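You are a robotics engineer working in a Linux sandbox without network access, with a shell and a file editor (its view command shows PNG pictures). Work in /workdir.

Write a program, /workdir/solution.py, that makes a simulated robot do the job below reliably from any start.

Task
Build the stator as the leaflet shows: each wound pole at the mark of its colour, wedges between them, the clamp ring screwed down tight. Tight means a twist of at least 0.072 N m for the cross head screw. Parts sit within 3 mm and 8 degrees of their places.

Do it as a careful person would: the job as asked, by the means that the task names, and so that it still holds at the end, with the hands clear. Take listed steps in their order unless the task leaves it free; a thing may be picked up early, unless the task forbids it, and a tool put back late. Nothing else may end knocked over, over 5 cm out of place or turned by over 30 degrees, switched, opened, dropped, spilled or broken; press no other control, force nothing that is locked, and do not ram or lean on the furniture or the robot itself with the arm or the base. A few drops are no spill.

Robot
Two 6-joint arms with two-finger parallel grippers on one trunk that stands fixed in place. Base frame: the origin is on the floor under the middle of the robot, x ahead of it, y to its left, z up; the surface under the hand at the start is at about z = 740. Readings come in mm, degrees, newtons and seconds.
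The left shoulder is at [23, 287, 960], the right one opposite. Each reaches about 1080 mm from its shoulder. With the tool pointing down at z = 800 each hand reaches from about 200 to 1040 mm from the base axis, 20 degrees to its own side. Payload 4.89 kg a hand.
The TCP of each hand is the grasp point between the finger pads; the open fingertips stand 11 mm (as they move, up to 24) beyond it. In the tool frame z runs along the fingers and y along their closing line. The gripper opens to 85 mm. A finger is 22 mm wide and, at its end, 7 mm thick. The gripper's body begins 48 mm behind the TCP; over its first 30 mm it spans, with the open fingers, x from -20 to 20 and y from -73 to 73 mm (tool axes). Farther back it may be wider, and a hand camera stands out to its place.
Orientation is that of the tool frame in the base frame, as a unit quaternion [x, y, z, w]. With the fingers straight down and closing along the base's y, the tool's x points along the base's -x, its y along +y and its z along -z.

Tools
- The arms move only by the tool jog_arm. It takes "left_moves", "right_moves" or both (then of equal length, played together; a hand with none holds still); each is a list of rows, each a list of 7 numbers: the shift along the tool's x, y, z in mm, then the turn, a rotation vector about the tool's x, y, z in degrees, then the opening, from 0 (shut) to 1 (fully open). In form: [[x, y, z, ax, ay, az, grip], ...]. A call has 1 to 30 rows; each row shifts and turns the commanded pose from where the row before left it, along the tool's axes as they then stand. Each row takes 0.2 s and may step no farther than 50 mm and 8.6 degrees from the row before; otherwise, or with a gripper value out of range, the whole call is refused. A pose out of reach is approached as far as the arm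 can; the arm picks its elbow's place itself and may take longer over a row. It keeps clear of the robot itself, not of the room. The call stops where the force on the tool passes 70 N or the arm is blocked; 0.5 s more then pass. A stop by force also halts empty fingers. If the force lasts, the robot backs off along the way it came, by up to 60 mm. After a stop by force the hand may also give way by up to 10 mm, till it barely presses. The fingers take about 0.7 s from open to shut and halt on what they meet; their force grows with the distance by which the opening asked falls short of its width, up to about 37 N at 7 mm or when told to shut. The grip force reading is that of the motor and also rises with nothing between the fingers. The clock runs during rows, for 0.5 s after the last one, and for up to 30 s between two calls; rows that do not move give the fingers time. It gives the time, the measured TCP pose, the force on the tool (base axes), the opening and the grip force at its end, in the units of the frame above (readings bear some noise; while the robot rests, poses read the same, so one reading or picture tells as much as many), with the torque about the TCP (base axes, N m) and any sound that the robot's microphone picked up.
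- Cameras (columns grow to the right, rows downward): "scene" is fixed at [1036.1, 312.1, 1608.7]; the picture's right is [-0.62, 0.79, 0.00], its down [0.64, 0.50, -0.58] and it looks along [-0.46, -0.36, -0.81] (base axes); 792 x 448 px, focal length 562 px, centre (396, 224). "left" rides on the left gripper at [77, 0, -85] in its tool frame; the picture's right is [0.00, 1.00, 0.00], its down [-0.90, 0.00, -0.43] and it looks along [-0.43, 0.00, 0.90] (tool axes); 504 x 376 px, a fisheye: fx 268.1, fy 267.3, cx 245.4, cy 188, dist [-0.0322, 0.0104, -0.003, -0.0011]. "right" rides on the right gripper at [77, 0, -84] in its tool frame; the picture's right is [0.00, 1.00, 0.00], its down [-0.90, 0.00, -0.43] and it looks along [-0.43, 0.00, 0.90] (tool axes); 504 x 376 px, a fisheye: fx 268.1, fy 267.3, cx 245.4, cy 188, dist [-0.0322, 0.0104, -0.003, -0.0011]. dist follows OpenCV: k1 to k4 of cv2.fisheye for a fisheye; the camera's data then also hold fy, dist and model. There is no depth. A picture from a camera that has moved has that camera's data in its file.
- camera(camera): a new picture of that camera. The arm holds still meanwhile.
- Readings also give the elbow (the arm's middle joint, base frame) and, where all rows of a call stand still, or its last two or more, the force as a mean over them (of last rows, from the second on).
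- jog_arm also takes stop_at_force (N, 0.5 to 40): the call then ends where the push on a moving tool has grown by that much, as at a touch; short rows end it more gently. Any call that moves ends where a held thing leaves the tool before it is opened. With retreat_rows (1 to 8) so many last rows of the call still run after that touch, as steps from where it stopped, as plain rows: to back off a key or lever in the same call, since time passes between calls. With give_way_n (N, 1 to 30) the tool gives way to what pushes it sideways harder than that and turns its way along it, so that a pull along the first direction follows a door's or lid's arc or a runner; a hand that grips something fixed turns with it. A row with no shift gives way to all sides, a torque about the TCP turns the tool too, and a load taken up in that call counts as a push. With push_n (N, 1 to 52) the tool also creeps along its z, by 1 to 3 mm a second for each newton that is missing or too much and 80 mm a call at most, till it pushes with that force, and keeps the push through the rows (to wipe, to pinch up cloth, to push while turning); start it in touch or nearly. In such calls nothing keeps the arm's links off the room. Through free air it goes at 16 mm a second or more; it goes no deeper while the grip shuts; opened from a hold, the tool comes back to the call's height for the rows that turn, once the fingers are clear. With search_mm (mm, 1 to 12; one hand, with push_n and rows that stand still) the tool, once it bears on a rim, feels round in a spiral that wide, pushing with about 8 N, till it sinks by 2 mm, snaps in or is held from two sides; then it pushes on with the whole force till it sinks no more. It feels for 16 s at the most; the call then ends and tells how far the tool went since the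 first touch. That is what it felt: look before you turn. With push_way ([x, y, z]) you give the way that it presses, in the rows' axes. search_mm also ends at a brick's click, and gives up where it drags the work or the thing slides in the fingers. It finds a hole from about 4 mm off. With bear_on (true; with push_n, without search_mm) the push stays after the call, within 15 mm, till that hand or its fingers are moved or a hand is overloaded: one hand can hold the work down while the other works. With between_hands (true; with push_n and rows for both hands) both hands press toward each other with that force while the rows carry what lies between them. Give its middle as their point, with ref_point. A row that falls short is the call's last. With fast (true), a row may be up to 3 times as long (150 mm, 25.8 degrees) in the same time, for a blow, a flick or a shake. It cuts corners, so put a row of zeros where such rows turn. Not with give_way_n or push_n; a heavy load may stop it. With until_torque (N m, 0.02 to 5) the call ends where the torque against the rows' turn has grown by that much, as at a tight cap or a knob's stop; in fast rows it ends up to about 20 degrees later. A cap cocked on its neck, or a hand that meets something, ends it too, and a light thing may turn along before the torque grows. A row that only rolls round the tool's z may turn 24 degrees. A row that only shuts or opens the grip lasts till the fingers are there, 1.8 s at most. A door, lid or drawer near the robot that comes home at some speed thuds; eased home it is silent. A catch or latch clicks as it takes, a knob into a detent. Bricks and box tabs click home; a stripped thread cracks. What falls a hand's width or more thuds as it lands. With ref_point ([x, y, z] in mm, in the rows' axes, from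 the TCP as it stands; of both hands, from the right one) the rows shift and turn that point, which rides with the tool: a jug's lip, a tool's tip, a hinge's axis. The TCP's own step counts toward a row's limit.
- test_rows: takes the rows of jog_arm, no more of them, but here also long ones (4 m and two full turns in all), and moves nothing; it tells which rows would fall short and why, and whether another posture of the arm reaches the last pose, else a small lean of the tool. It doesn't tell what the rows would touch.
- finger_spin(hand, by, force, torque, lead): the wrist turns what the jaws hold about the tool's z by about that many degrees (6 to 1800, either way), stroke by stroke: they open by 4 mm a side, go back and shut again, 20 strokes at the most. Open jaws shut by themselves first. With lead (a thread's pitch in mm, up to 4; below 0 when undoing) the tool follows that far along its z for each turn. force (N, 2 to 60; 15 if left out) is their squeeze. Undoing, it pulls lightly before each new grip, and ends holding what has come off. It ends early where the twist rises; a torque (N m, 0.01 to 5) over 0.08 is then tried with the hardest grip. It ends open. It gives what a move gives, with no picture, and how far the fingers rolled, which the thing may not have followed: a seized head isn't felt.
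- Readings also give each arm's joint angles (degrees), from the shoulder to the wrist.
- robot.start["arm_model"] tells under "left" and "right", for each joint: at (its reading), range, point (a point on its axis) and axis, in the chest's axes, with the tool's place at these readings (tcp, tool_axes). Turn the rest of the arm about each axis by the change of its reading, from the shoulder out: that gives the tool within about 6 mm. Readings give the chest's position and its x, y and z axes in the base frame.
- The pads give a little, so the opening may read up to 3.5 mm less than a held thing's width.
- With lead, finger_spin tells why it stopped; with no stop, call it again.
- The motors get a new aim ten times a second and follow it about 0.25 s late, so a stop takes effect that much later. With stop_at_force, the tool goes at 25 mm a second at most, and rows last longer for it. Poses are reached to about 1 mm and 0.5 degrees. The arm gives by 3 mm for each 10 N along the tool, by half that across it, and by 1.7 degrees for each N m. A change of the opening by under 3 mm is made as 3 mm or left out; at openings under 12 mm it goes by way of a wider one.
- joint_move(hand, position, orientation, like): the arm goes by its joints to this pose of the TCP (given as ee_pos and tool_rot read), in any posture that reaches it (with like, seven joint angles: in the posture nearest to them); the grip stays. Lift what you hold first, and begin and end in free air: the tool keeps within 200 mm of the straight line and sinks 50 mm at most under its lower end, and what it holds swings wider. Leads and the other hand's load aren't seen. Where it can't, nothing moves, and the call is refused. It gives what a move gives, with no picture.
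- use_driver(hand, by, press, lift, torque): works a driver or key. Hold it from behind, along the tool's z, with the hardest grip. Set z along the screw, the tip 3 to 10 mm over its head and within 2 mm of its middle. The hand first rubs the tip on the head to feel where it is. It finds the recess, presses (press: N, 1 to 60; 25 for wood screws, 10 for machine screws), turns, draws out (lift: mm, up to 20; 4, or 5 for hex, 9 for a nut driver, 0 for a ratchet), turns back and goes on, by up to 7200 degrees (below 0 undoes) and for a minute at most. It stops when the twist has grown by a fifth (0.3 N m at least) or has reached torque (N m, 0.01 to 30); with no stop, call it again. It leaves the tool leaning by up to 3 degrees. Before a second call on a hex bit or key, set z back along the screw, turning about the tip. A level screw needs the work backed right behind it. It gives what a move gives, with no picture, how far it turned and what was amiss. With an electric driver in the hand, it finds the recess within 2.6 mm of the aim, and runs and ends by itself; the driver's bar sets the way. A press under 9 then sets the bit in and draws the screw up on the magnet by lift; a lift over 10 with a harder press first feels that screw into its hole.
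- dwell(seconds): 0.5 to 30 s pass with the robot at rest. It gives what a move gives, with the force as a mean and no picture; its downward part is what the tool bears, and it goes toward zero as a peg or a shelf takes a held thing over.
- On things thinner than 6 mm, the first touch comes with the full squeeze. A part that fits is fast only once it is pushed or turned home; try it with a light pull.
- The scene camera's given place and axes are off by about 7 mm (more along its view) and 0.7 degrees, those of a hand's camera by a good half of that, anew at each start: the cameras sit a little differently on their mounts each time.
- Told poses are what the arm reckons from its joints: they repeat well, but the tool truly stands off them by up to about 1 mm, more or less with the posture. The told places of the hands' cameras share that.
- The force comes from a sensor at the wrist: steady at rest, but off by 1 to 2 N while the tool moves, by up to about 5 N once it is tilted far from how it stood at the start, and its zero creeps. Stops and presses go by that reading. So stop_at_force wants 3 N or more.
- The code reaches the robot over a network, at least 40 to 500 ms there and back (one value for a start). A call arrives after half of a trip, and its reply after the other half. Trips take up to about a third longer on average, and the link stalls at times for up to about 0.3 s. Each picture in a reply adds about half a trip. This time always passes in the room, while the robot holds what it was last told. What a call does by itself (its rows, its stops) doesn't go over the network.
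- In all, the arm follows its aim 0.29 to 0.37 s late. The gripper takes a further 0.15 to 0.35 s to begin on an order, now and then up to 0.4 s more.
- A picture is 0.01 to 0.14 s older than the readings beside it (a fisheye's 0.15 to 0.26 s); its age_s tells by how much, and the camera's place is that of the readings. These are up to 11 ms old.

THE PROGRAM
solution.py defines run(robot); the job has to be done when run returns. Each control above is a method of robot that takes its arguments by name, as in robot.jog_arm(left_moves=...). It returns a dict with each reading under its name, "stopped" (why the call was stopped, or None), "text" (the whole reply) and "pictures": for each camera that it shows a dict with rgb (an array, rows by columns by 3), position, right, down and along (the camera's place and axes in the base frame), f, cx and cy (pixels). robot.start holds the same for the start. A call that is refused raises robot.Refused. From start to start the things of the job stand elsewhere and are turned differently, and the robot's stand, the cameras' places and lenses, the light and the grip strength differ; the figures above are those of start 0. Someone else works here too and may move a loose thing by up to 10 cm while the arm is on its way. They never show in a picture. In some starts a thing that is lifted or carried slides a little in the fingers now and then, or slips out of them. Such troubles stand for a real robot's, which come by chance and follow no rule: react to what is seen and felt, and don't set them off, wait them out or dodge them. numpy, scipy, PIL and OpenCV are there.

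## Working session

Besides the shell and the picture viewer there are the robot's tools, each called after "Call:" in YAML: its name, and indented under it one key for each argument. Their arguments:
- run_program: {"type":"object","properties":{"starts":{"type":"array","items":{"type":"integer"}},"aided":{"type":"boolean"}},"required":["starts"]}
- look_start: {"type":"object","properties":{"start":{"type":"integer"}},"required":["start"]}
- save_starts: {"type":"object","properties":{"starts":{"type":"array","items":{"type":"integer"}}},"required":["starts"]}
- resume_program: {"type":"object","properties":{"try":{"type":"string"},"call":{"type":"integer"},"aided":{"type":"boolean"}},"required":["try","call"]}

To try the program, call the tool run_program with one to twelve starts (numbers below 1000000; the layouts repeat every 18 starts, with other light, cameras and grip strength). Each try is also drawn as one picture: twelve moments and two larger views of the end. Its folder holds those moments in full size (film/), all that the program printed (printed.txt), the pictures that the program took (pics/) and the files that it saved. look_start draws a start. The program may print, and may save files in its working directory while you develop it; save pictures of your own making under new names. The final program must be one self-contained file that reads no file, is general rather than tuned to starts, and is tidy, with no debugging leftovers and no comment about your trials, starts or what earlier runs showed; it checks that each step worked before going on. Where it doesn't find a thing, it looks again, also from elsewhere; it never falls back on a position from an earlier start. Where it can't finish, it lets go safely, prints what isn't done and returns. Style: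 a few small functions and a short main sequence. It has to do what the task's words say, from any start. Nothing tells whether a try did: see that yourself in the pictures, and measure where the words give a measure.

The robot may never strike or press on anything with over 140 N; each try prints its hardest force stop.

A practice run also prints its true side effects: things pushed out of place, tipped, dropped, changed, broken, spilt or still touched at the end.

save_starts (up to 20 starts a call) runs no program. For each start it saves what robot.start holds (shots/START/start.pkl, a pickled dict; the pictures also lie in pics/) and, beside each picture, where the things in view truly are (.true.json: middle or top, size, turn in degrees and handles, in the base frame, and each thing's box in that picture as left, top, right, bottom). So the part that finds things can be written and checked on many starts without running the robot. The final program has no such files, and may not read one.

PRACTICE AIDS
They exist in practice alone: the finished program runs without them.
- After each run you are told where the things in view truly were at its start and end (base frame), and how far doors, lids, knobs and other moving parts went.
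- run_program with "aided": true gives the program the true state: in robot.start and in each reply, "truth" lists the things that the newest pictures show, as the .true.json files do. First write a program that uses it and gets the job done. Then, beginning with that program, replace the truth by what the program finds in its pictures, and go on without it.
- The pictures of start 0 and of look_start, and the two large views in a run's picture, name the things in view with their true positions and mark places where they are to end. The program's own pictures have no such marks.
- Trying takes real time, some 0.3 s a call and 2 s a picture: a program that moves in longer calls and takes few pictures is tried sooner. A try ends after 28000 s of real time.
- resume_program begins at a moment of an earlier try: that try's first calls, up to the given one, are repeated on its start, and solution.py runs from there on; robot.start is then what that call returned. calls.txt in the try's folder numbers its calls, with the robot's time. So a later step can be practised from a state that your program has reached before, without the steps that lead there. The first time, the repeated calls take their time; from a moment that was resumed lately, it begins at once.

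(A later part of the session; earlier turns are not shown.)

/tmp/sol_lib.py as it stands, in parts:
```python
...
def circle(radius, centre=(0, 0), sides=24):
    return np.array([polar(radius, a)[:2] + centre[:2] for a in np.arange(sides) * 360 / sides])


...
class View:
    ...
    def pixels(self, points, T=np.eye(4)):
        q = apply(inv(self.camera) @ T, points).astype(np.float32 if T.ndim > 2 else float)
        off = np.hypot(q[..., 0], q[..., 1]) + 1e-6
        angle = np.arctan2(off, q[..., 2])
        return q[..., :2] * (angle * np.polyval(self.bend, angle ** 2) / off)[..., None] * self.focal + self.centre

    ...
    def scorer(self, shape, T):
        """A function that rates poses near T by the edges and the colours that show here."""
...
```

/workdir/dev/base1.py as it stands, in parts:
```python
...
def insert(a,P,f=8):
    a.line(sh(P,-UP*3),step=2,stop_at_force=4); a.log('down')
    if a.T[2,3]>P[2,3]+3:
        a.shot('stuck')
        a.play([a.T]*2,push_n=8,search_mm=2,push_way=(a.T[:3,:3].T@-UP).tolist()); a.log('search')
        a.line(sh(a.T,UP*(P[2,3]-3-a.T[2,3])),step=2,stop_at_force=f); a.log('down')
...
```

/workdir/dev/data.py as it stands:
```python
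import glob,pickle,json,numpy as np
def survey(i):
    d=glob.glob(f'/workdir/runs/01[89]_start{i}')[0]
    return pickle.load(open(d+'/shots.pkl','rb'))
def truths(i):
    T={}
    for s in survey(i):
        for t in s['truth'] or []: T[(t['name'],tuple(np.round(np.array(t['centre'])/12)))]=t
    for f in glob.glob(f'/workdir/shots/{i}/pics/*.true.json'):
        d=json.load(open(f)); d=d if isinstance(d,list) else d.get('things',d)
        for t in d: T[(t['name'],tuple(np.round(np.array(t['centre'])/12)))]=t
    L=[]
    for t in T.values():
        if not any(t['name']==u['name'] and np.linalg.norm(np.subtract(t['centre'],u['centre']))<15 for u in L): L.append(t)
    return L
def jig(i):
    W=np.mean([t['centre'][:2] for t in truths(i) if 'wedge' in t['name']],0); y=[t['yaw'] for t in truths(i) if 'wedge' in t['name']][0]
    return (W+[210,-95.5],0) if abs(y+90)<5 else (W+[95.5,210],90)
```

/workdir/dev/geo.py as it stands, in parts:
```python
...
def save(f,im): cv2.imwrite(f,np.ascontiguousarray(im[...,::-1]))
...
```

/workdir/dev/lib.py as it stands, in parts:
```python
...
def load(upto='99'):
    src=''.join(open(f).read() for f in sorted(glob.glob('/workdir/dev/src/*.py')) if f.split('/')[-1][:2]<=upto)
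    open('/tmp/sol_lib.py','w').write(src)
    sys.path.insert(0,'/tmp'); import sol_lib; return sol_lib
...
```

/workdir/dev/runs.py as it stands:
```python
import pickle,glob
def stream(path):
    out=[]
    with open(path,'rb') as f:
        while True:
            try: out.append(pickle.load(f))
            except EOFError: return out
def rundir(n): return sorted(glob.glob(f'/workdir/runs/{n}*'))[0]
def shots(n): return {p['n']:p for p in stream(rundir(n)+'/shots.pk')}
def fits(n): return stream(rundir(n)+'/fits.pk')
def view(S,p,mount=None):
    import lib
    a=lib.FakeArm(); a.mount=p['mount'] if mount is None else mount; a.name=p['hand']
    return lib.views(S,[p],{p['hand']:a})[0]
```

```bash
cd /workdir; P=runs/028_start13/pics; ls $P | grep png | sort -n | sed -n '88,100p' | tr '\n' ' '; cat > dev/pics.py <<'E'
import sys; sys.path.insert(0,'/workdir/dev')
import runs, numpy as np
from PIL import Image
# pics.py RUN scale cols n...
S=runs.shots(sys.argv[1]); sc=float(sys.argv[2]); cols=int(sys.argv[3])
ims=[Image.fromarray(S[int(n)]['rgb']) for n in sys.argv[4:]]
ims=[i.resize((int(i.width*sc),int(i.height*sc)),Image.LANCZOS) for i in ims]
w,h=ims[0].size; W=Image.new('RGB',(w*cols,h*((len(ims)+cols-1)//cols)))
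for n,i in enumerate(ims): W.paste(i,((n%cols)*w,(n//cols)*h))
W.save('/tmp/m.png')
E
python3 dev/pics.py 028_start13 1.5 2 91 92 93 94
```

```text
620_right.png 627_right.png 636_right.png 642_right.png 648_right.png 656_right.png 664_right.png 681_right.png 683_right.png 688_right.png 696_right.png 699_left.png 701_left.png 
```

View /tmp/m.png

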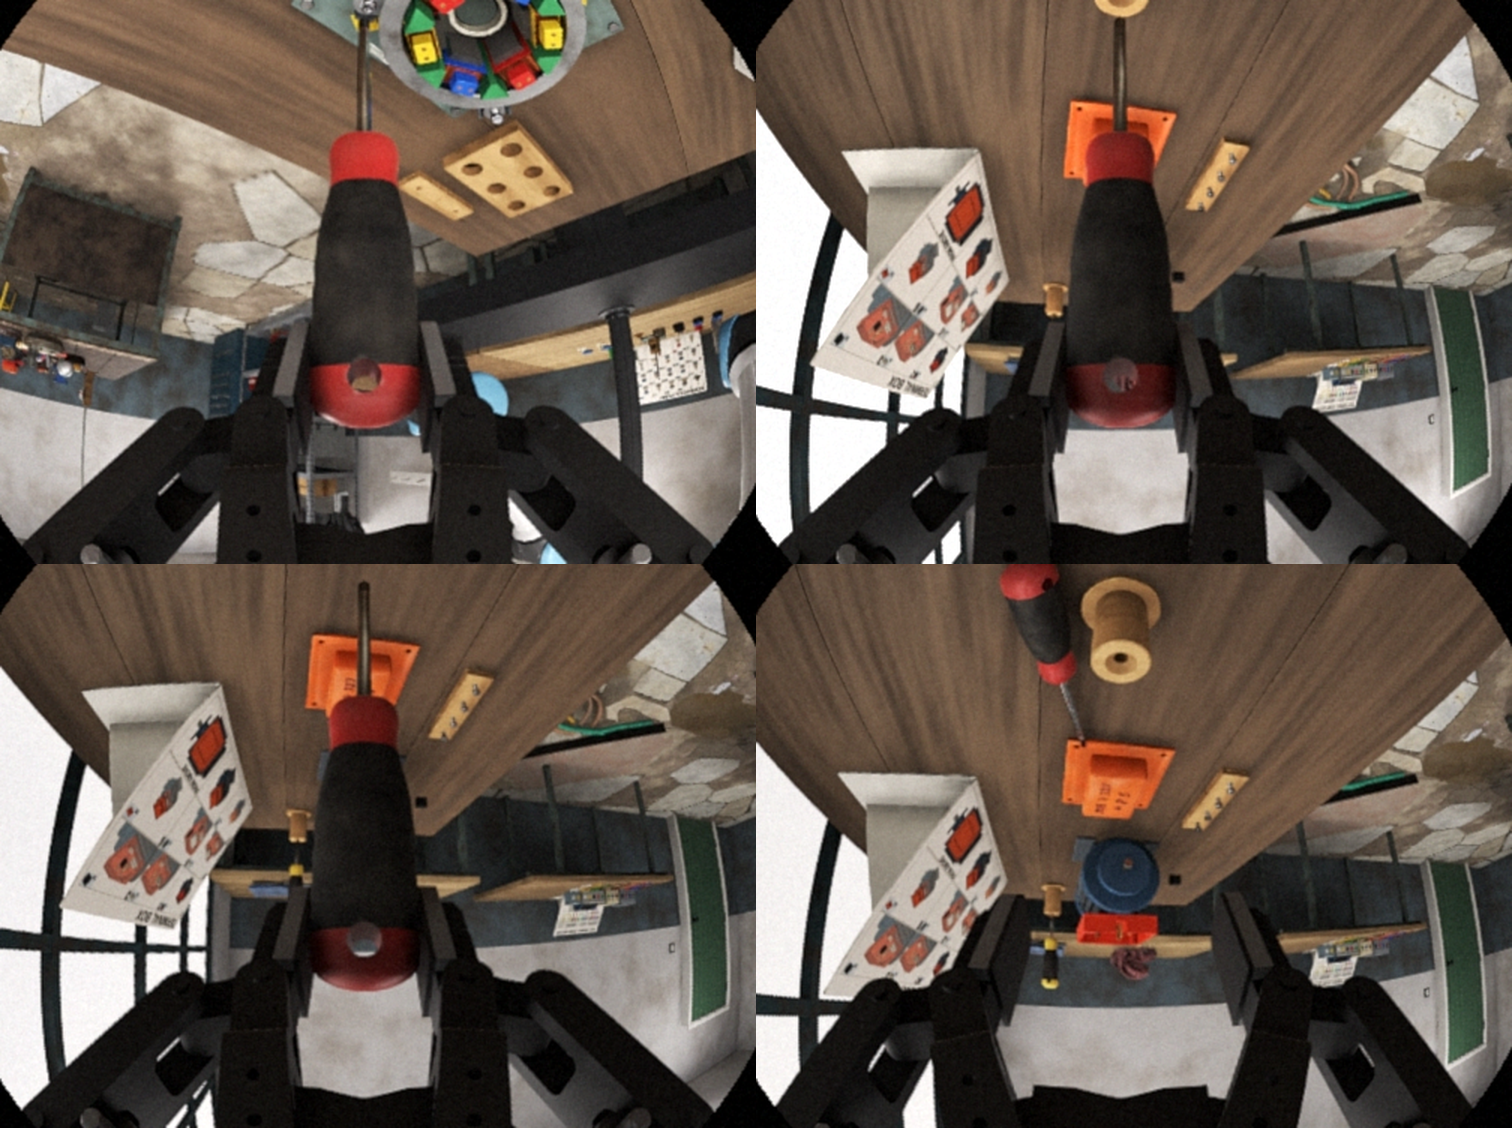

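```bash
cd /workdir; awk '/STATE driver/{f=1} f' runs/028_start14/log.txt | grep -v "  mv" | grep -v "FIT see_held" | cut -c1-200 | head -150
```

```text
[503 1043s] STATE driver
[507 1050s] FIT approach/locate driver pic [74] 0.48->0.49 d [1.0, -0.1, 0.0, 0.0, 0.0, 0.0] at [1000.7, -227.0, 746.0] 0 | true cross scr d[-5.7, 0.0, -0.5] yaw 161.0 tilt 87 z [745.0, 951.0]
[512 1060s] TIP [116.6, 3.5, 133.9] axis [1.0, 0.4] pad [-3.3, -0.4, 173.0]
[514 1066s] TIP [118.3, 2.4, 132.8] axis [1.3, 0.5] pad [-1.4, 1.5, 173.4]
[514 1066s] FIT drive_screw/seeming_shift clamp ring pic [76] 0.52->0.55 d [1.1, -0.8, 0.0, 0.0, 0.0, -0.0] at [711.2, -164.9, 788.0] 0 | true clamp rin d[-0.2, 0.3, 0.0] yaw -180.0 tilt 0 z [788.0, 7
[521 1081s] STROKE tip [-0.5, -0.7, -1.1] -> [-1.7, -0.9, -2.0]  False
[524 1088s] TIP [120.2, -2.1, 132.5] axis [-0.2, 1.1] pad [-1.9, 1.4, 174.5]
[528 1100s] STROKE tip [0.5, -0.4, -2.0] -> [-1.1, -2.4, -2.9]  False
[531 1107s] TIP [120.9, -2.2, 131.8] axis [-0.4, 1.2] pad [-1.2, 1.1, 174.4]
[535 1118s] STROKE tip [-0.1, 0.1, -2.0] -> [-0.2, -3.5, -3.0]  False
[538 1125s] TIP [121.6, -2.8, 130.7] axis [-0.7, 1.6] pad [-1.0, 0.6, 174.2]
[541 1136s] STROKE tip [0.3, 0.6, -1.3] -> [0.1, -3.5, -2.4]  False
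[544 1143s] TIP [123.6, -3.0, 131.0] axis [-0.7, 2.0] pad [-0.9, 0.9, 175.9]
[548 1154s] STROKE tip [0.3, 0.1, -2.9] -> [0.6, -3.5, -4.0]  False
[551 1162s] TIP [123.4, -3.1, 131.6] axis [-0.5, 1.7] pad [-0.5, 1.6, 176.1]
[556 1174s] STROKE tip [-0.2, 0.5, -2.9] -> [-0.1, -4.1, -4.5]  False
[559 1182s] TIP [124.3, -2.7, 131.5] axis [-0.7, 1.7] pad [0.1, 0.6, 176.7]
[566 1197s] STROKE tip [-0.3, 0.2, -3.3] -> [-0.0, -1.2, -4.5]  False
[569 1204s] TIP [123.7, -2.8, 132.8] axis [-0.6, 1.4] pad [-0.3, 0.8, 177.1]
[574 1217s] STROKE tip [-0.3, -0.7, -3.9] -> [0.0, -2.1, -4.8]  False
[577 1224s] TIP [123.9, -3.0, 133.2] axis [-0.7, 1.4] pad [-0.4, 0.7, 177.6]
[581 1236s] STROKE tip [0.3, 0.1, -4.1] -> [-0.2, -1.7, -5.3]  False
[584 1243s] TIP [124.4, -2.8, 133.0] axis [-0.6, 1.2] pad [0.7, 0.8, 177.8]
[588 1255s] STROKE tip [0.5, -0.4, -4.2] -> [-0.4, -0.4, -5.3]  False
[591 1262s] TIP [124.4, -2.8, 134.2] axis [-0.5, 0.9] pad [0.9, 1.1, 178.6]
[606 1285s] STROKE tip [0.5, 0.0, -4.8] -> [-0.2, 0.2, -6.0]  False
[609 1292s] TIP [123.9, -2.9, 135.1] axis [-0.7, 0.2] pad [1.9, 0.7, 178.9]
[625 1316s] STROKE tip [-0.4, 0.3, -5.2] -> [-0.2, -0.5, -6.4]  False
[628 1323s] TIP [127.0, -3.3, 133.9] axis [-0.9, 1.8] pad [0.0, 0.5, 180.3]
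[640 1342s] STROKE tip [0.1, -0.4, -5.4] -> [0.7, 0.2, -7.8] held False
[643 1348s] TIP [127.0, -2.3, 133.2] axis [-0.4, 1.8] pad [0.6, 1.0, 179.8]
[650 1360s] STROKE tip [-0.2, -0.2, -5.5] -> [-0.2, 0.8, -7.0] held False
[653 1363s] TIP [130.3, -2.0, 131.0] axis [-0.2, 3.6] pad [-1.4, 1.3, 180.5]
[655 1366s] TIP [127.0, -1.9, 133.0] axis [-0.1, 1.9] pad [0.5, 1.6, 179.6]
[655 1366s] FIT drive_screw/seeming_shift clamp ring pic [91] 0.00->0.00 d [-1.7, -1.7, 0.0, 0.0, 0.0, -0.0] at [708.4, -165.7, 788.0] 0 | true clamp rin d[2.5, 1.2, 0.0] yaw -180.0 tilt 0 z [788.0, 7
[660 1378s] STROKE tip [0.3, -0.8, -0.9] -> [1.3, -1.6, -1.9]  (9.0, [784.0, 802.0], [-0.2, -0.8])
[663 1385s] TIP [125.7, -2.7, 135.1] axis [-0.3, 0.5] pad [2.2, 1.7, 180.2]
[668 1398s] STROKE tip [0.0, -0.5, -0.3] -> [0.9, -0.2, -2.4]  (-173.0, [784.0, 802.0], [-0.2, -0.8])
[671 1405s] TIP [126.4, -3.1, 135.4] axis [-0.7, 0.5] pad [2.5, 0.8, 180.9]
[675 1416s] STROKE tip [0.4, -1.3, -1.8] -> [1.4, -1.2, -3.1]  (9.0, [784.0, 802.0], [-0.2, -0.8])
[678 1423s] TIP [127.9, -3.4, 134.6] axis [-0.5, 1.2] pad [2.0, 1.8, 181.4]
[682 1435s] STROKE tip [0.3, -0.9, -1.3] -> [0.9, -0.7, -3.1]  (-172.0, [783.0, 801.0], [-0.2, -0.8])
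[685 1442s] TIP [127.3, -4.1, 136.1] axis [-0.9, 0.4] pad [3.2, 1.2, 182.0]
[691 1456s] STROKE tip [1.0, -0.7, -2.5] -> [1.2, -0.0, -3.6]  (9.0, [783.0, 801.0], [-0.2, -0.8])
[694 1463s] TIP [127.9, -3.8, 136.5] axis [-1.1, 0.6] pad [2.6, 0.4, 182.7]
[697 1473s] STROKE tip [0.7, -0.4, -3.1] -> [1.8, -2.2, -4.3]  (-173.0, [782.0, 800.0], [-0.2, -0.8])
[700 1480s] TIP [129.9, -3.5, 135.3] axis [-0.9, 1.5] pad [2.1, 0.7, 183.3]
[704 1492s] STROKE tip [1.3, -1.1, -3.5] -> [1.2, -0.3, -4.6]  (6.0, [782.0, 800.0], [-0.2, -0.8])
[707 1499s] TIP [128.4, -3.3, 137.3] axis [-0.8, 0.2] pad [3.6, 0.9, 183.6]
[711 1511s] STROKE tip [1.0, -0.8, -3.2] -> [0.8, 0.2, -4.6]  (-173.0, [782.0, 800.0], [-0.2, -0.8])
[714 1518s] TIP [129.1, -2.7, 137.4] axis [-0.6, 0.2] pad [4.1, 0.8, 184.2]
[717 1529s] STROKE tip [0.1, -1.0, -3.9] -> [0.6, -2.0, -5.4]  (5.0, [781.0, 799.0], [-0.2, -0.8])
[720 1536s] TIP [131.1, -2.3, 135.6] axis [-0.4, 1.2] pad [3.6, 0.8, 184.3]
[724 1548s] STROKE tip [0.6, -0.9, -3.9] -> [0.4, -1.7, -5.4]  (-174.0, [781.0, 799.0], [-0.2, -0.8])
[727 1555s] TIP [131.5, -1.9, 136.4] axis [-0.4, 1.0] pad [4.1, 0.6, 185.2]
[743 1579s] STROKE tip [0.5, -1.3, -4.8] -> [0.1, 0.1, -6.1]  (5.0, [780.0, 798.0], [-0.2, -0.8])
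[746 1586s] TIP [130.1, -2.5, 138.7] axis [-0.4, 0.0] pad [4.5, 1.1, 185.8]
[764 1613s] STROKE tip [-0.1, -0.3, -4.5] -> [0.6, 0.9, -6.8]  (-176.0, [780.0, 798.0], [-0.2, -0.8])
[767 1620s] TIP [130.4, -2.8, 139.1] axis [-0.7, -0.1] pad [4.9, 0.7, 186.3]
[769 1626s] TIP [136.0, -1.7, 135.8] axis [-0.6, 3.6] pad [-1.0, -0.3, 188.0]
[773 1632s] TIP [136.0, -2.1, 134.7] axis [-0.8, 3.7] pad [-0.4, -0.6, 187.3]
[779 1640s] TIP [137.2, -2.0, 132.4] axis [-0.8, 4.4] pad [-0.0, -0.6, 186.6]
[783 1646s] TIP [137.6, -1.4, 132.9] axis [-0.5, 4.4] pad [-0.1, -0.2, 187.2]
[787 1652s] TIP [138.0, -1.2, 132.7] axis [-0.4, 4.4] pad [0.2, -0.1, 187.4]
[794 1662s] TIP [136.0, -1.6, 134.1] axis [-0.7, 3.3] pad [1.4, -0.5, 186.9]
[804 1680s] FIT approach/locate driver pic [110] 0.34->0.49 d [-4.8, 2.1, 0.0, 0.0, 0.0, 0.0] at [994.0, -221.5, 746.0] 0 | true cross scr d[-3.0, -1.5, -0.5] yaw -127.0 tilt 90 z [746.0, 950.0]
[809 1690s] TIP [111.0, -2.1, 138.9] axis [-0.9, -2.2] pad [-2.9, -0.7, 173.2]
[811 1696s] TIP [111.8, -2.9, 138.6] axis [-0.7, -2.3] pad [-1.8, 0.6, 173.5]
[811 1696s] FIT drive_screw/seeming_shift clamp ring pic [112] 0.51->0.61 d [1.1, -0.5, 0.0, 0.0, 0.0, -0.0] at [711.2, -164.6, 788.0] 0 | true clamp rin d[-0.3, 0.0, 0.0] yaw -180.0 tilt 0 z [788.0, 
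[824 1716s] STROKE tip [-0.2, -1.1, -5.7] -> [-0.9, -0.1, -7.0] held (79.0, [780.0, 798.0], [-1.3, -0.3])
[827 1722s] TIP [117.1, -1.7, 134.7] axis [-0.2, 0.2] pad [-2.6, 1.0, 174.0]
[834 1734s] STROKE tip [-0.4, -0.4, -6.3] -> [0.1, 0.4, -7.3] held (70.0, [780.0, 798.0], [-1.3, -0.3])
[837 1737s] TIP [118.1, -0.9, 133.4] axis [0.0, 0.6] pad [-2.3, 1.0, 173.8]
[839 1740s] TIP [118.2, -1.6, 133.7] axis [-0.5, 0.8] pad [-3.1, 0.0, 174.0]
[839 1740s] FIT drive_screw/seeming_shift clamp ring pic [115] 0.59->0.68 d [1.1, -0.8, 0.0, 0.0, 0.0, -0.0] at [711.2, -164.8, 788.0] 0 | true clamp rin d[-0.2, 0.3, 0.0] yaw -180.0 tilt 0 z [788.0, 
[842 1750s] STROKE tip [0.1, -0.3, -1.4] -> [-1.3, -2.4, -2.4]  (-6.0, [784.0, 802.0], [-1.4, -0.2])
[845 1758s] TIP [119.7, -1.5, 132.8] axis [-0.3, 1.0] pad [-2.0, 0.6, 174.4]
[849 1769s] STROKE tip [-0.2, -0.2, -1.3] -> [-1.6, -2.3, -2.5]  (176.0, [784.0, 802.0], [-1.4, -0.2])
[852 1776s] TIP [121.8, -1.7, 131.3] axis [-0.1, 1.9] pad [-2.0, 1.4, 174.8]
[859 1791s] STROKE tip [-0.0, -0.1, 0.1] -> [-2.0, -2.4, -2.5]  (-4.0, [784.0, 802.0], [-1.4, -0.2])
[862 1798s] TIP [121.1, -1.8, 132.5] axis [-0.3, 1.6] pad [-2.7, 0.8, 175.2]
[867 1811s] STROKE tip [-0.4, -0.0, -1.7] -> [-1.6, -2.8, -3.1]  (176.0, [783.0, 801.0], [-1.4, -0.2])
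[870 1818s] TIP [121.3, -1.1, 133.3] axis [-0.3, 1.1] pad [-1.5, 0.1, 175.8]
[875 1831s] STROKE tip [-0.7, -0.3, -2.6] -> [-0.8, -1.8, -3.6]  (-3.0, [783.0, 801.0], [-1.4, -0.2])
[878 1838s] TIP [122.3, -2.3, 132.9] axis [-0.3, 1.6] pad [-2.0, 1.4, 176.2]
[882 1849s] STROKE tip [0.4, -1.1, -2.8] -> [-1.8, -1.0, -3.8]  (175.0, [782.0, 800.0], [-1.4, -0.2])
[885 1856s] TIP [119.8, -2.2, 135.7] axis [-0.5, -0.1] pad [-0.6, 0.6, 176.6]
[889 1868s] STROKE tip [-0.4, 1.1, -2.7] -> [-1.4, -1.2, -4.1]  (-6.0, [782.0, 800.0], [-1.4, -0.2])
[892 1875s] TIP [121.7, -1.4, 134.7] axis [-0.1, 0.5] pad [-0.5, 1.1, 177.1]
[896 1887s] STROKE tip [-0.7, 0.8, -3.2] -> [-2.3, -3.0, -4.5]  (175.0, [782.0, 800.0], [-1.4, -0.2])
[899 1894s] TIP [124.4, -1.3, 132.7] axis [-0.0, 1.5] pad [-0.2, 1.2, 177.6]
[903 1907s] STROKE tip [-0.3, -0.5, -3.8] -> [-2.7, -3.7, -4.8]  (-5.0, [781.0, 799.0], [-1.4, -0.2])
[906 1915s] TIP [126.5, -1.5, 136.3] axis [0.2, 1.5] pad [-1.1, 2.2, 181.6]
[910 1927s] STROKE tip [-0.6, 0.9, -3.8] -> [-3.7, -3.2, -4.6]  (173.0, [781.0, 799.0], [-1.4, -0.2])
[913 1934s] TIP [127.8, -1.8, 137.1] axis [-0.1, 1.3] pad [0.1, 1.5, 183.1]
[928 1957s] STROKE tip [-0.2, 0.5, -4.9] -> [-0.2, 1.2, -6.3]  (-7.0, [780.0, 798.0], [-1.4, -0.2])
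[931 1964s] TIP [126.8, -1.6, 142.2] axis [0.2, -0.1] pad [0.3, 2.2, 186.1]
[933 1970s] TIP [133.0, -1.0, 138.0] axis [-0.3, 4.3] pad [-6.7, 0.0, 187.3]
[937 1975s] TIP [133.2, -0.7, 138.3] axis [-0.5, 3.9] pad [-5.6, -1.0, 187.6]
[941 1982s] TIP [132.7, -0.7, 138.3] axis [-0.5, 3.7] pad [-5.2, -1.1, 187.3]
[946 1989s] TIP [132.8, -0.3, 138.0] axis [-0.2, 3.5] pad [-4.5, -0.4, 187.2]
[950 1995s] TIP [132.6, -1.0, 137.7] axis [-0.5, 3.7] pad [-4.8, -0.5, 186.9]
[954 2001s] TIP [133.7, -0.6, 136.8] axis [-0.2, 4.0] pad [-4.6, -0.1, 187.0]
[958 2007s] TIP [133.8, -0.7, 136.6] axis [-0.4, 4.1] pad [-4.8, -0.7, 186.9]
[962 2013s] TIP [133.6, -0.7, 137.1] axis [-0.6, 4.0] pad [-4.8, -1.1, 187.1]
[966 2019s] TIP [134.1, -0.4, 136.8] axis [-0.3, 4.0] pad [-4.2, -0.6, 187.3]
[971 2026s] TIP [133.6, -0.9, 136.6] axis [-0.5, 4.1] pad [-4.9, -0.7, 186.8]
[976 2033s] TIP [134.0, -0.5, 136.1] axis [-0.5, 4.2] pad [-4.5, -1.2, 186.8]
[983 2043s] TIP [134.3, -0.9, 136.3] axis [-0.6, 4.3] pad [-4.7, -1.1, 187.1]
[987 2048s] TIP [134.2, -0.7, 136.2] axis [-0.5, 4.5] pad [-5.4, -0.8, 186.9]
[991 2055s] TIP [134.7, -0.9, 136.3] axis [-0.5, 4.7] pad [-5.6, -0.8, 187.4]
[994 2060s] FAILURE the driver does not go in
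[996 2062s] TIP [133.9, -0.5, 135.7] axis [-0.5, 4.7] pad [-5.9, -1.1, 186.3]
[1000 2067s] TIP [133.8, -0.7, 136.2] axis [-0.3, 4.4] pad [-5.4, -0.3, 186.6]
[1004 2073s] TIP [134.8, -0.4, 136.1] axis [-0.2, 4.6] pad [-5.1, -0.1, 187.3]
[1008 2079s] TIP [134.7, -0.1, 135.8] axis [-0.1, 4.7] pad [-5.4, -0.2, 187.0]
[1012 2085s] TIP [134.4, -0.3, 136.2] axis [-0.2, 4.2] pad [-4.4, -0.2, 187.1]
[1016 2091s] TIP [134.5, -0.1, 135.9] axis [-0.1, 4.4] pad [-4.7, -0.2, 186.9]
[1023 2100s] TIP [134.6, -0.2, 135.5] axis [-0.1, 4.6] pad [-4.9, 0.0, 186.7]
[1027 2106s] TIP [134.7, -0.2, 135.8] axis [-0.1, 4.7] pad [-5.2, -0.1, 187.0]
[1032 2113s] TIP [134.6, -0.4, 135.5] axis [-0.2, 4.6] pad [-4.8, -0.1, 186.7]
[1038 2121s] TIP [134.8, -0.5, 135.0] axis [-0.2, 4.7] pad [-4.8, 0.0, 186.5]
[1043 2128s] TIP [135.1, -0.2, 135.1] axis [-0.1, 4.7] pad [-4.4, -0.2, 186.9]
[1047 2134s] TIP [134.5, -0.4, 135.1] axis [-0.2, 4.4] pad [-4.1, -0.2, 186.4]
[1051 2140s] TIP [135.1, -0.4, 135.4] axis [-0.2, 4.7] pad [-4.9, -0.1, 187.0]
[1055 2146s] TIP [134.6, -0.5, 134.8] axis [-0.2, 4.7] pad [-4.7, -0.2, 186.3]
[1058 2152s] FAILURE the driver does not go in
[1063 2165s] END 324 MB
```

```bash
cd /workdir; cat dev/lib.py; cat /tmp/b12.py; grep -n "TIP\|see_held driver" runs/028_start14/log.txt | awk -F'[][ ]+' '$2>=760 && $2<=812 || $2>=928 && $2<=942' | cut -c1-170
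```

```text
import glob,sys,types,time
sys.path.insert(0,'/workdir/dev')
from data import survey,truths,jig as truejig
from geo import save,tile
def load(upto='99'):
    src=''.join(open(f).read() for f in sorted(glob.glob('/workdir/dev/src/*.py')) if f.split('/')[-1][:2]<=upto)
    open('/tmp/sol_lib.py','w').write(src)
    sys.path.insert(0,'/tmp'); import sol_lib; return sol_lib
class FakeArm:
    def __init__(s):
        import numpy as np; s.mount=np.eye(4)
def views(S,shots,arms=None):
    arms=arms or {'left':FakeArm(),'right':FakeArm()}; out=[]
    for p in shots:
        if 'T' not in p:
            import numpy as np
            R=np.array([p['right'],p['down'],p['along']]).T@np.array([[0,1,0],[-.903,0,-.43],[-.43,0,.903]]); T=np.eye(4); T[:3,:3]=R; T[:3,3]=p['position']-R@[77,0,-84.5]; p['T']=T; p['width']=85
        a=arms[p['hand']]; a.pose=p['T']; a.width=p['width']; v=S.View(p,a); v.rgb=p['rgb']; v.p=p; out.append(v)
    return out
def overlay(S,v,shape,T,half=40,sc=4,text=''):
    import numpy as np,cv2
    rate=v.scorer(shape,T); cl={n:c.cell_contents for n,c in zip(rate.__code__.co_freevars,rate.__closure__)}
    c=v.pixels(shape.edges[:,:3].mean(0),T); c=np.round(c)
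    M=np.array([[sc,0,-(c[0]-half)*sc],[0,sc,-(c[1]-half)*sc]],float)
    im=cv2.warpAffine(v.rgb,M,(2*half*sc,2*half*sc),flags=cv2.INTER_CUBIC)
    im=np.clip(im*(100/np.median(v.rgb[:200])),0,255).astype(np.uint8)
    for u in v.pixels(cl['edges'][:,:3],T): cv2.circle(im,tuple(np.round(M@[*u,1]).astype(int).tolist()),1,(0,255,255),-1)
    cv2.putText(im,text,(3,14),0,0.5,(255,255,255)); return im

class FakeRobot:
    def __init__(s):
        s.start={'left_ee_pos':[350,400,1150],'right_ee_pos':[350,-400,1150],'left_tool_rot':[0,1,0,0],'right_tool_rot':[0,1,0,0],'left_gripper_width':0,'right_gripper_width':0}
def setpose(a,T,w=None):
    from scipy.spatial.transform import Rotation
    a.reading=dict(a.reading); a.reading[a.name+'_ee_pos']=T[:3,3].tolist(); a.reading[a.name+'_tool_rot']=Rotation.from_matrix(T[:3,:3]).as_quat().tolist()
    if w is not None: a.reading[a.name+'_gripper_width']=w
def bviews(S,bench,shots):
    out=[]
    for p in shots:
        a=[a for a in bench.arms if a.name==p['hand']][0]; keep=a.reading; setpose(a,p['T'],p['width']); v=S.View(p,a); v.rgb=p['rgb']; v.p=p; out.append(v); a.reading=keep
    return out
def yawof(T):
    import numpy as np; return round(float(np.degrees(np.arctan2(T[1,0],T[0,0]))),1)
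__name__='x'
exec(open('/tmp/b9.py').read())
for name,P in sets:
    a=lib.FakeArm(); a.held=inv(S.GRIP); a.thing=S.Thing(S.DRIVER,None); o=[]
    for i,p in enumerate(P):
        if (name,i) in((14,0),(14,1)): continue
        v=runs.view(S,p); a.pose=p['T']; a.width=p['width']; a.look=lambda:v; t=time.time()
        S.see_held(a); o.append(r(a.held[:3,3]))
    print(name,o,round(time.time()-t,2))
1114:[767 1620s] FIT see_held/see_held driver pic [103] 0.44->0.67 d [-0.3, 0.3, -0.5, -0.7, -0.1, 0.0] at [646.3, -125.0, 814.7] 112 
1115:[767 1620s] FIT see_held/see_held driver pic [103] 0.57->0.67 d [-1.2, -0.0, -0.2, 0.0, -0.4, 0.0] at [646.3, -125.0, 815.0] 112 
1116:[767 1620s] TIP [130.4, -2.8, 139.1] axis [-0.7, -0.1] pad [4.9, 0.7, 186.3]
1118:[769 1626s] FIT see_held/see_held driver pic [104] 0.50->0.60 d [0.2, 1.0, 0.1, -0.0, -0.1, -0.0] at [999.4, -224.1, 830.9] 0 | true cross scr d[-4.4, -0.1, 4.1] yaw
1119:[769 1626s] FIT see_held/see_held driver pic [104] 0.58->0.64 d [5.1, 0.0, -2.5, 0.0, 3.7, -0.0] at [992.5, -224.0, 829.6] 0 | true cross scr d[-3.9, -0.2, 5.6] yaw 
1120:[769 1626s] TIP [136.0, -1.7, 135.8] axis [-0.6, 3.6] pad [-1.0, -0.3, 188.0]
1124:[773 1632s] FIT see_held/see_held driver pic [105] 0.58->0.67 d [-0.6, 0.2, 0.7, -0.2, 0.1, -0.0] at [998.4, -223.7, 831.5] 0 | true cross scr d[-3.3, -0.5, 4.5] yaw
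1125:[773 1632s] FIT see_held/see_held driver pic [105] 0.60->0.66 d [-1.6, 0.0, 0.9, -0.0, -0.3, -0.0] at [998.6, -223.7, 831.7] 0 | true cross scr d[-2.9, -0.5, 4.3] ya
1126:[773 1632s] TIP [136.0, -2.1, 134.7] axis [-0.8, 3.7] pad [-0.4, -0.6, 187.3]
1132:[779 1640s] FIT see_held/see_held driver pic [106] 0.55->0.65 d [-0.5, -0.0, 0.7, 0.0, 0.6, 0.0] at [994.9, -223.2, 830.9] 0 | true cross scr d[-3.7, -0.7, 5.1] yaw 
1133:[779 1640s] FIT see_held/see_held driver pic [106] 0.55->0.65 d [-1.6, -0.0, 1.3, 0.0, -0.9, 0.0] at [998.7, -223.2, 831.3] 0 | true cross scr d[-4.8, -0.7, 4.7] yaw
1134:[779 1640s] TIP [137.2, -2.0, 132.4] axis [-0.8, 4.4] pad [-0.0, -0.6, 186.6]
1138:[783 1646s] FIT see_held/see_held driver pic [107] 0.52->0.66 d [0.1, -0.3, -0.6, 0.3, -0.0, -0.0] at [1000.4, -223.9, 830.2] 0 | true cross scr d[-3.5, -0.9, 4.8] y
1139:[783 1646s] FIT see_held/see_held driver pic [107] 0.54->0.65 d [-1.4, -0.0, 0.0, 0.0, -1.4, -0.0] at [1003.3, -223.9, 830.7] 0 | true cross scr d[-4.1, -0.9, 4.3] y
1140:[783 1646s] TIP [137.6, -1.4, 132.9] axis [-0.5, 4.4] pad [-0.1, -0.2, 187.2]
1144:[787 1652s] FIT see_held/see_held driver pic [108] 0.63->0.65 d [-0.3, -0.1, -0.2, 0.1, 0.0, 0.0] at [996.2, -223.2, 830.8] 0 | true cross scr d[-3.4, -0.4, 5.2] yaw
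1145:[787 1652s] FIT see_held/see_held driver pic [108] 0.63->0.65 d [-0.3, 0.0, -0.2, 0.0, 0.0, -0.0] at [996.2, -223.2, 830.8] 0 | true cross scr d[-3.4, -0.4, 5.2] yaw
1146:[787 1652s] TIP [138.0, -1.2, 132.7] axis [-0.4, 4.4] pad [0.2, -0.1, 187.4]
1153:[794 1662s] FIT see_held/see_held driver pic [109] 0.62->0.64 d [-1.1, 0.4, 0.6, -0.3, -1.1, 0.0] at [1000.3, -224.1, 832.4] 0 | true cross scr d[-3.6, -0.8, 4.6] ya
1154:[794 1662s] FIT see_held/see_held driver pic [109] 0.63->0.64 d [0.4, 0.0, 0.0, 0.0, 0.2, -0.0] at [997.8, -224.1, 831.9] 0 | true cross scr d[-3.2, -0.8, 5.1] yaw -
1155:[794 1662s] TIP [136.0, -1.6, 134.1] axis [-0.7, 3.3] pad [1.4, -0.5, 186.9]
1170:[809 1690s] FIT see_held/see_held driver pic [111] 0.32->0.54 d [1.0, 0.6, 0.6, -0.9, 0.8, 0.0] at [993.0, -222.8, 826.3] 0 | true cross scr d[-3.6, -0.6, 4.7] yaw -
1171:[809 1690s] FIT see_held/see_held driver pic [111] 0.44->0.60 d [-1.3, 0.0, 1.6, 0.0, -2.2, -0.0] at [999.4, -222.8, 827.3] 0 | true cross scr d[-4.9, -0.6, 3.8] yaw
1172:[809 1690s] TIP [111.0, -2.1, 138.9] axis [-0.9, -2.2] pad [-2.9, -0.7, 173.2]
1174:[811 1696s] FIT see_held/see_held driver pic [112] 0.51->0.68 d [-1.1, -1.3, -0.3, 0.2, -0.1, 0.0] at [644.0, -128.1, 820.1] 111 
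1175:[811 1696s] FIT see_held/see_held driver pic [112] 0.56->0.68 d [-0.9, 0.0, -0.4, -0.0, -0.0, 0.0] at [644.0, -128.2, 820.0] 111 
1176:[811 1696s] TIP [111.8, -2.9, 138.6] axis [-0.7, -2.3] pad [-1.8, 0.6, 173.5]
1337:[931 1964s] FIT see_held/see_held driver pic [126] 0.26->0.57 d [-1.6, -0.7, -2.4, 0.2, -0.6, -0.0] at [711.0, -241.0, 813.0] 101 
1338:[931 1964s] FIT see_held/see_held driver pic [126] 0.28->0.59 d [-0.2, 0.0, -2.9, -0.0, -0.1, -0.0] at [710.9, -241.0, 812.5] 101 
1339:[931 1964s] TIP [126.8, -1.6, 142.2] axis [0.2, -0.1] pad [0.3, 2.2, 186.1]
1341:[933 1970s] FIT see_held/see_held driver pic [127] 0.43->0.59 d [0.3, 2.1, 0.3, -0.4, -0.2, -0.0] at [1001.9, -223.1, 831.6] 0 | true cross scr d[-5.0, 0.1, 4.4] yaw
1342:[933 1970s] FIT see_held/see_held driver pic [127] 0.53->0.60 d [6.2, 0.0, -2.3, -0.0, 4.4, -0.0] at [993.5, -223.2, 830.1] 0 | true cross scr d[-4.4, 0.1, 6.2] yaw 
1343:[933 1970s] TIP [133.0, -1.0, 138.0] axis [-0.3, 4.3] pad [-6.7, 0.0, 187.3]
1347:[937 1975s] FIT see_held/see_held driver pic [128] 0.52->0.62 d [-1.1, 1.0, -0.3, -0.2, -0.4, -0.0] at [999.2, -223.6, 830.7] 0 | true cross scr d[-4.7, -1.2, 5.3] y
1348:[937 1975s] FIT see_held/see_held driver pic [128] 0.55->0.62 d [-6.5, 0.0, 1.3, -0.0, -4.5, 0.0] at [1006.5, -223.6, 832.8] 0 | true cross scr d[-5.1, -1.2, 3.5] ya
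1349:[937 1975s] TIP [133.2, -0.7, 138.3] axis [-0.5, 3.9] pad [-5.6, -1.0, 187.6]
1353:[941 1982s] FIT see_held/see_held driver pic [129] 0.60->0.63 d [-0.4, 0.1, 0.3, -0.0, -0.2, -0.0] at [998.8, -223.2, 831.7] 0 | true cross scr d[-3.6, -0.7, 5.3] ya
1354:[941 1982s] FIT see_held/see_held driver pic [129] 0.60->0.62 d [-0.4, 0.0, 0.3, -0.0, -0.2, 0.0] at [998.8, -223.2, 831.7] 0 | true cross scr d[-3.6, -0.7, 5.3] yaw
1355:[941 1982s] TIP [132.7, -0.7, 138.3] axis [-0.5, 3.7] pad [-5.2, -1.1, 187.3]
```

```bash
cd /workdir; cat > /tmp/e1.py <<'E'
import sys; sys.path.insert(0,'/workdir/dev')
import lib,runs,numpy as np,cv2
from PIL import Image
S=lib.load(); run=sys.argv[1]; P=runs.shots(run); F=runs.fits(run)
out=[]
for n in map(int,sys.argv[2:]):
    p=P[n]; v=runs.view(S,p); fs=[f for f in F if f['pics']==[n] and f['name']=='driver']
    x0,x1,y1,sc=205,290,300,3.5
    im=cv2.resize(p['rgb'][:y1,x0:x1],None,fx=sc,fy=sc,interpolation=cv2.INTER_CUBIC); im=np.clip(im*1.5,0,255).astype(np.uint8)
    for f,c in zip(fs,((0,255,0),(0,255,255))):
        rate=v.scorer(S.DRIVER_MARKS,f['R']); cl={n:c.cell_contents for n,c in zip(rate.__code__.co_freevars,rate.__closure__)}
        for u in v.pixels(cl['edges'][:,:3],f['R']): cv2.circle(im,(int((u[0]+.5-x0)*sc),int((u[1]+.5)*sc)),1,c,-1)
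    cv2.putText(im,str(n),(3,14),0,0.5,(255,255,255)); out.append(im)
Image.fromarray(np.hstack(out)).save('/tmp/m.png')
E
OMP_NUM_THREADS=1 python3 /tmp/e1.py 028_start14 103 104 126 127 111
```

```text
(no output)
```

View /tmp/m.png

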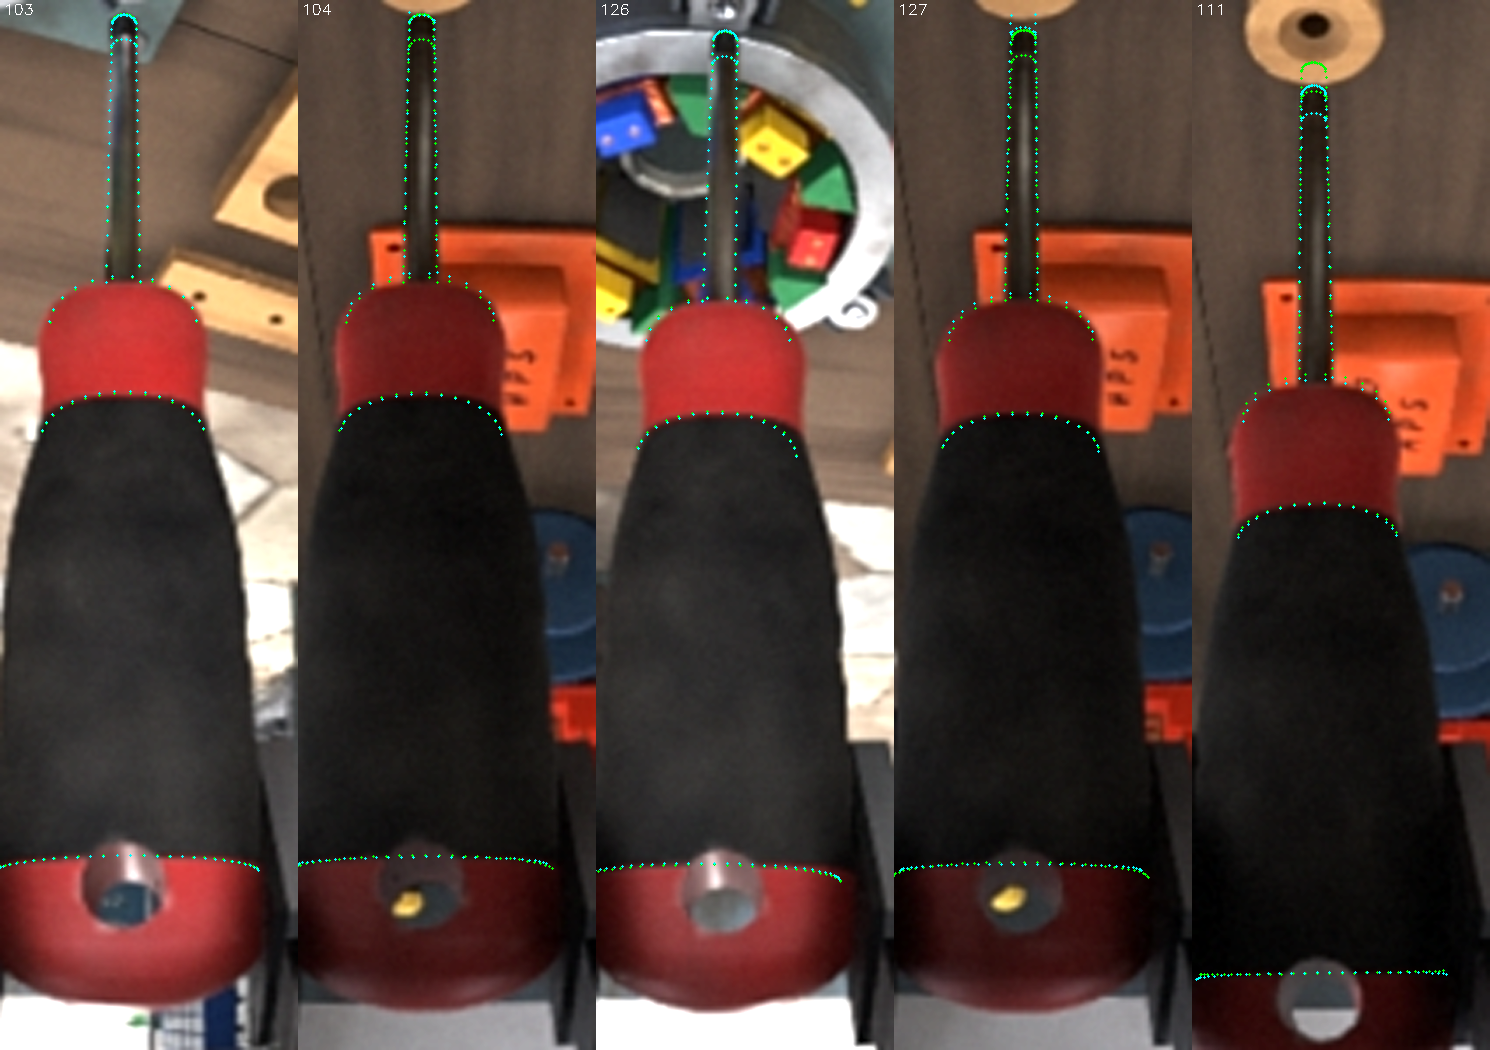

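```bash
cd /workdir; cat /tmp/t5.py; for d in runs/02[678]*; do echo $d $(grep -m1 "CAL" $d/log.txt | cut -c1-60) $(ls $d | grep state | sort -V | tail -1); done
```

```text
import sys; sys.path.insert(0,'/workdir/dev')
from lib import *
S=load('90'); from sol_lib import *
import pickle
KN={k.name:k for k in PARTS}
def world(i):
    W=pickle.load(open(f'/tmp/world{i}.pkl','rb')); b=Bench(FakeRobot()); b.jig=W['jig']; b.driver=Thing(DRIVER,W['drv']); b.fixed=[Thing(JIG,b.jig),Thing(LEAFLET,W['leaf']),b.driver]
    b.loose=[Thing(KN[n],T) for n,T in W['loose']]; b.chart=Chart([]); b.chart.layers[0]=W['grid']
    for x in b.loose:
        if x.kind is WEDGE: x.pose=pose(place(x.pose),yawof(b.jig)-90)
    return b
def dry(b,kind,seats,out):
    seats=[[b.jig@T for T in s] for s in seats]; n=0
    while seats and n<9:
        n+=1
        th=[x for x in b.loose if x.kind is kind][0]
        p=choose_plan(b,th,sum(seats,[]))
        if p is None: out.append(f'{kind.name[:3]}:NONE{place(th.pose).round()}'); b.loose.remove(th); seats.pop(); continue
        k=[k for k,s in enumerate(seats) if any(T is p.goal for T in s)]
        a=p.arm; tag=''
        for o in b.arms:
            if o is not a: setpose(o,moved(pointing(0),(350,-400*o.side,1150)))
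        try:
            a.thing=None; setpose(a,a.pose,p.grasp.width+kind.play); G=backed(th.pose@p.grasp.before,50); r=a.route(G,b.relief())
            setpose(a,moved(th.pose@p.grasp.before,25*UP),p.grasp.width); a.thing,a.held=th,inv(p.grasp.after)
            G=moved(p.goal@p.grasp.after,UP*(kind.descent if k else SET_DOWN).entry); r=a.route(G,b.relief(but=th)); setpose(a,G)
        except Failure as e: tag='!ROUTE'
        a.thing=None
        g=p.grasp.after; tilt=np.degrees(np.arccos(-g[2,2]))*np.sign(-g[2,0])
        out.append(f'{kind.name[:3]}:{a.name[0]}{tilt:.0f}{"" if k else "S"}{tag}'.replace(':r0','').replace(':l0','').replace(':r-0','').replace(':l-0','')); th.pose=p.goal
        if k: seats.pop(k[0]); b.loose.remove(th); b.fixed.append(th)
if __name__=='__main__':
  for i in map(int,sys.argv[1:]):
    b=world(i); out=[]; t=time.time()
    for kind,seats in steps(): dry(b,kind,seats,out)
    print(i,' '.join(out),f'{time.time()-t:.0f}s',flush=True)
runs/026_start2 [16 25s] CAL [865.9, -91.7, 740.0] 90.04 {'left': [2.68, -0. state171.pkl
runs/026_start5 [16 21s] CAL [709.8, -116.6, 740.0] 0.12 {'left': [1.35, -0. state448.pkl
runs/027_start0 [16 24s] CAL [658.3, -113.6, 740.0] 0.04 {'left': [1.57, 0.7 state88.pkl
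runs/027_start10 [16 22s] CAL [652.2, -118.1, 740.0] -0.13 {'left': [0.26, -2 state361.pkl
runs/027_start11 [16 26s] CAL [864.7, 7.4, 740.0] 89.99 {'left': [1.21, -1.09 state78.pkl
runs/027_start12 [16 23s] CAL [657.5, -111.5, 740.0] 0.08 {'left': [-0.42, 2. state397.pkl
runs/027_start13 [16 22s] CAL [653.8, -116.4, 740.0] 0.08 {'left': [-0.79, 1. state374.pkl
runs/027_start14 [16 26s] CAL [706.6, -168.9, 740.0] -0.03 {'left': [0.68, -1 state415.pkl
runs/027_start15 [16 26s] CAL [657.6, -164.6, 740.0] 0.16 {'left': [-1.65, -0 state743.pkl
runs/027_start3 [16 22s] CAL [657.3, -117.2, 740.0] -0.06 {'left': [-2.27, 0 state364.pkl
runs/027_start6 [16 27s] CAL [862.8, -90.9, 740.0] 90.0 {'left': [0.15, 0.74 state414.pkl
runs/027_start7 [16 21s] CAL [660.9, -120.5, 740.0] -0.0 {'left': [-0.62, -1
runs/027_start8 [16 24s] CAL [864.5, -96.0, 740.0] 89.88 {'left': [-0.08, 2. state101.pkl
runs/027_start9 [16 24s] CAL [860.9, -90.4, 740.0] 90.12 {'left': [3.4, 0.52 state703.pkl
runs/028_start13 [16 22s] CAL [653.7, -115.6, 740.0] 0.11 {'right': [1.23, -1 state532.pkl
runs/028_start14 [16 28s] CAL [706.9, -168.7, 740.0] -0.03 {'right': [-0.44, state503.pkl
runs/028_start15 [16 26s] CAL [657.8, -164.7, 740.0] 0.14 {'right': [1.63, -1 state419.pkl
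runs/028_start2 [16 25s] CAL [865.8, -91.9, 740.0] 90.01 {'right': [-2.47, 0 state480.pkl
runs/028_start6 [16 27s] CAL [862.5, -90.7, 740.0] 89.97 {'right': [0.07, 0. state605.pkl
runs/028_start9 [16 23s] CAL [860.7, -90.1, 740.0] 90.1 {'right': [-3.21, 0. state581.pkl
```

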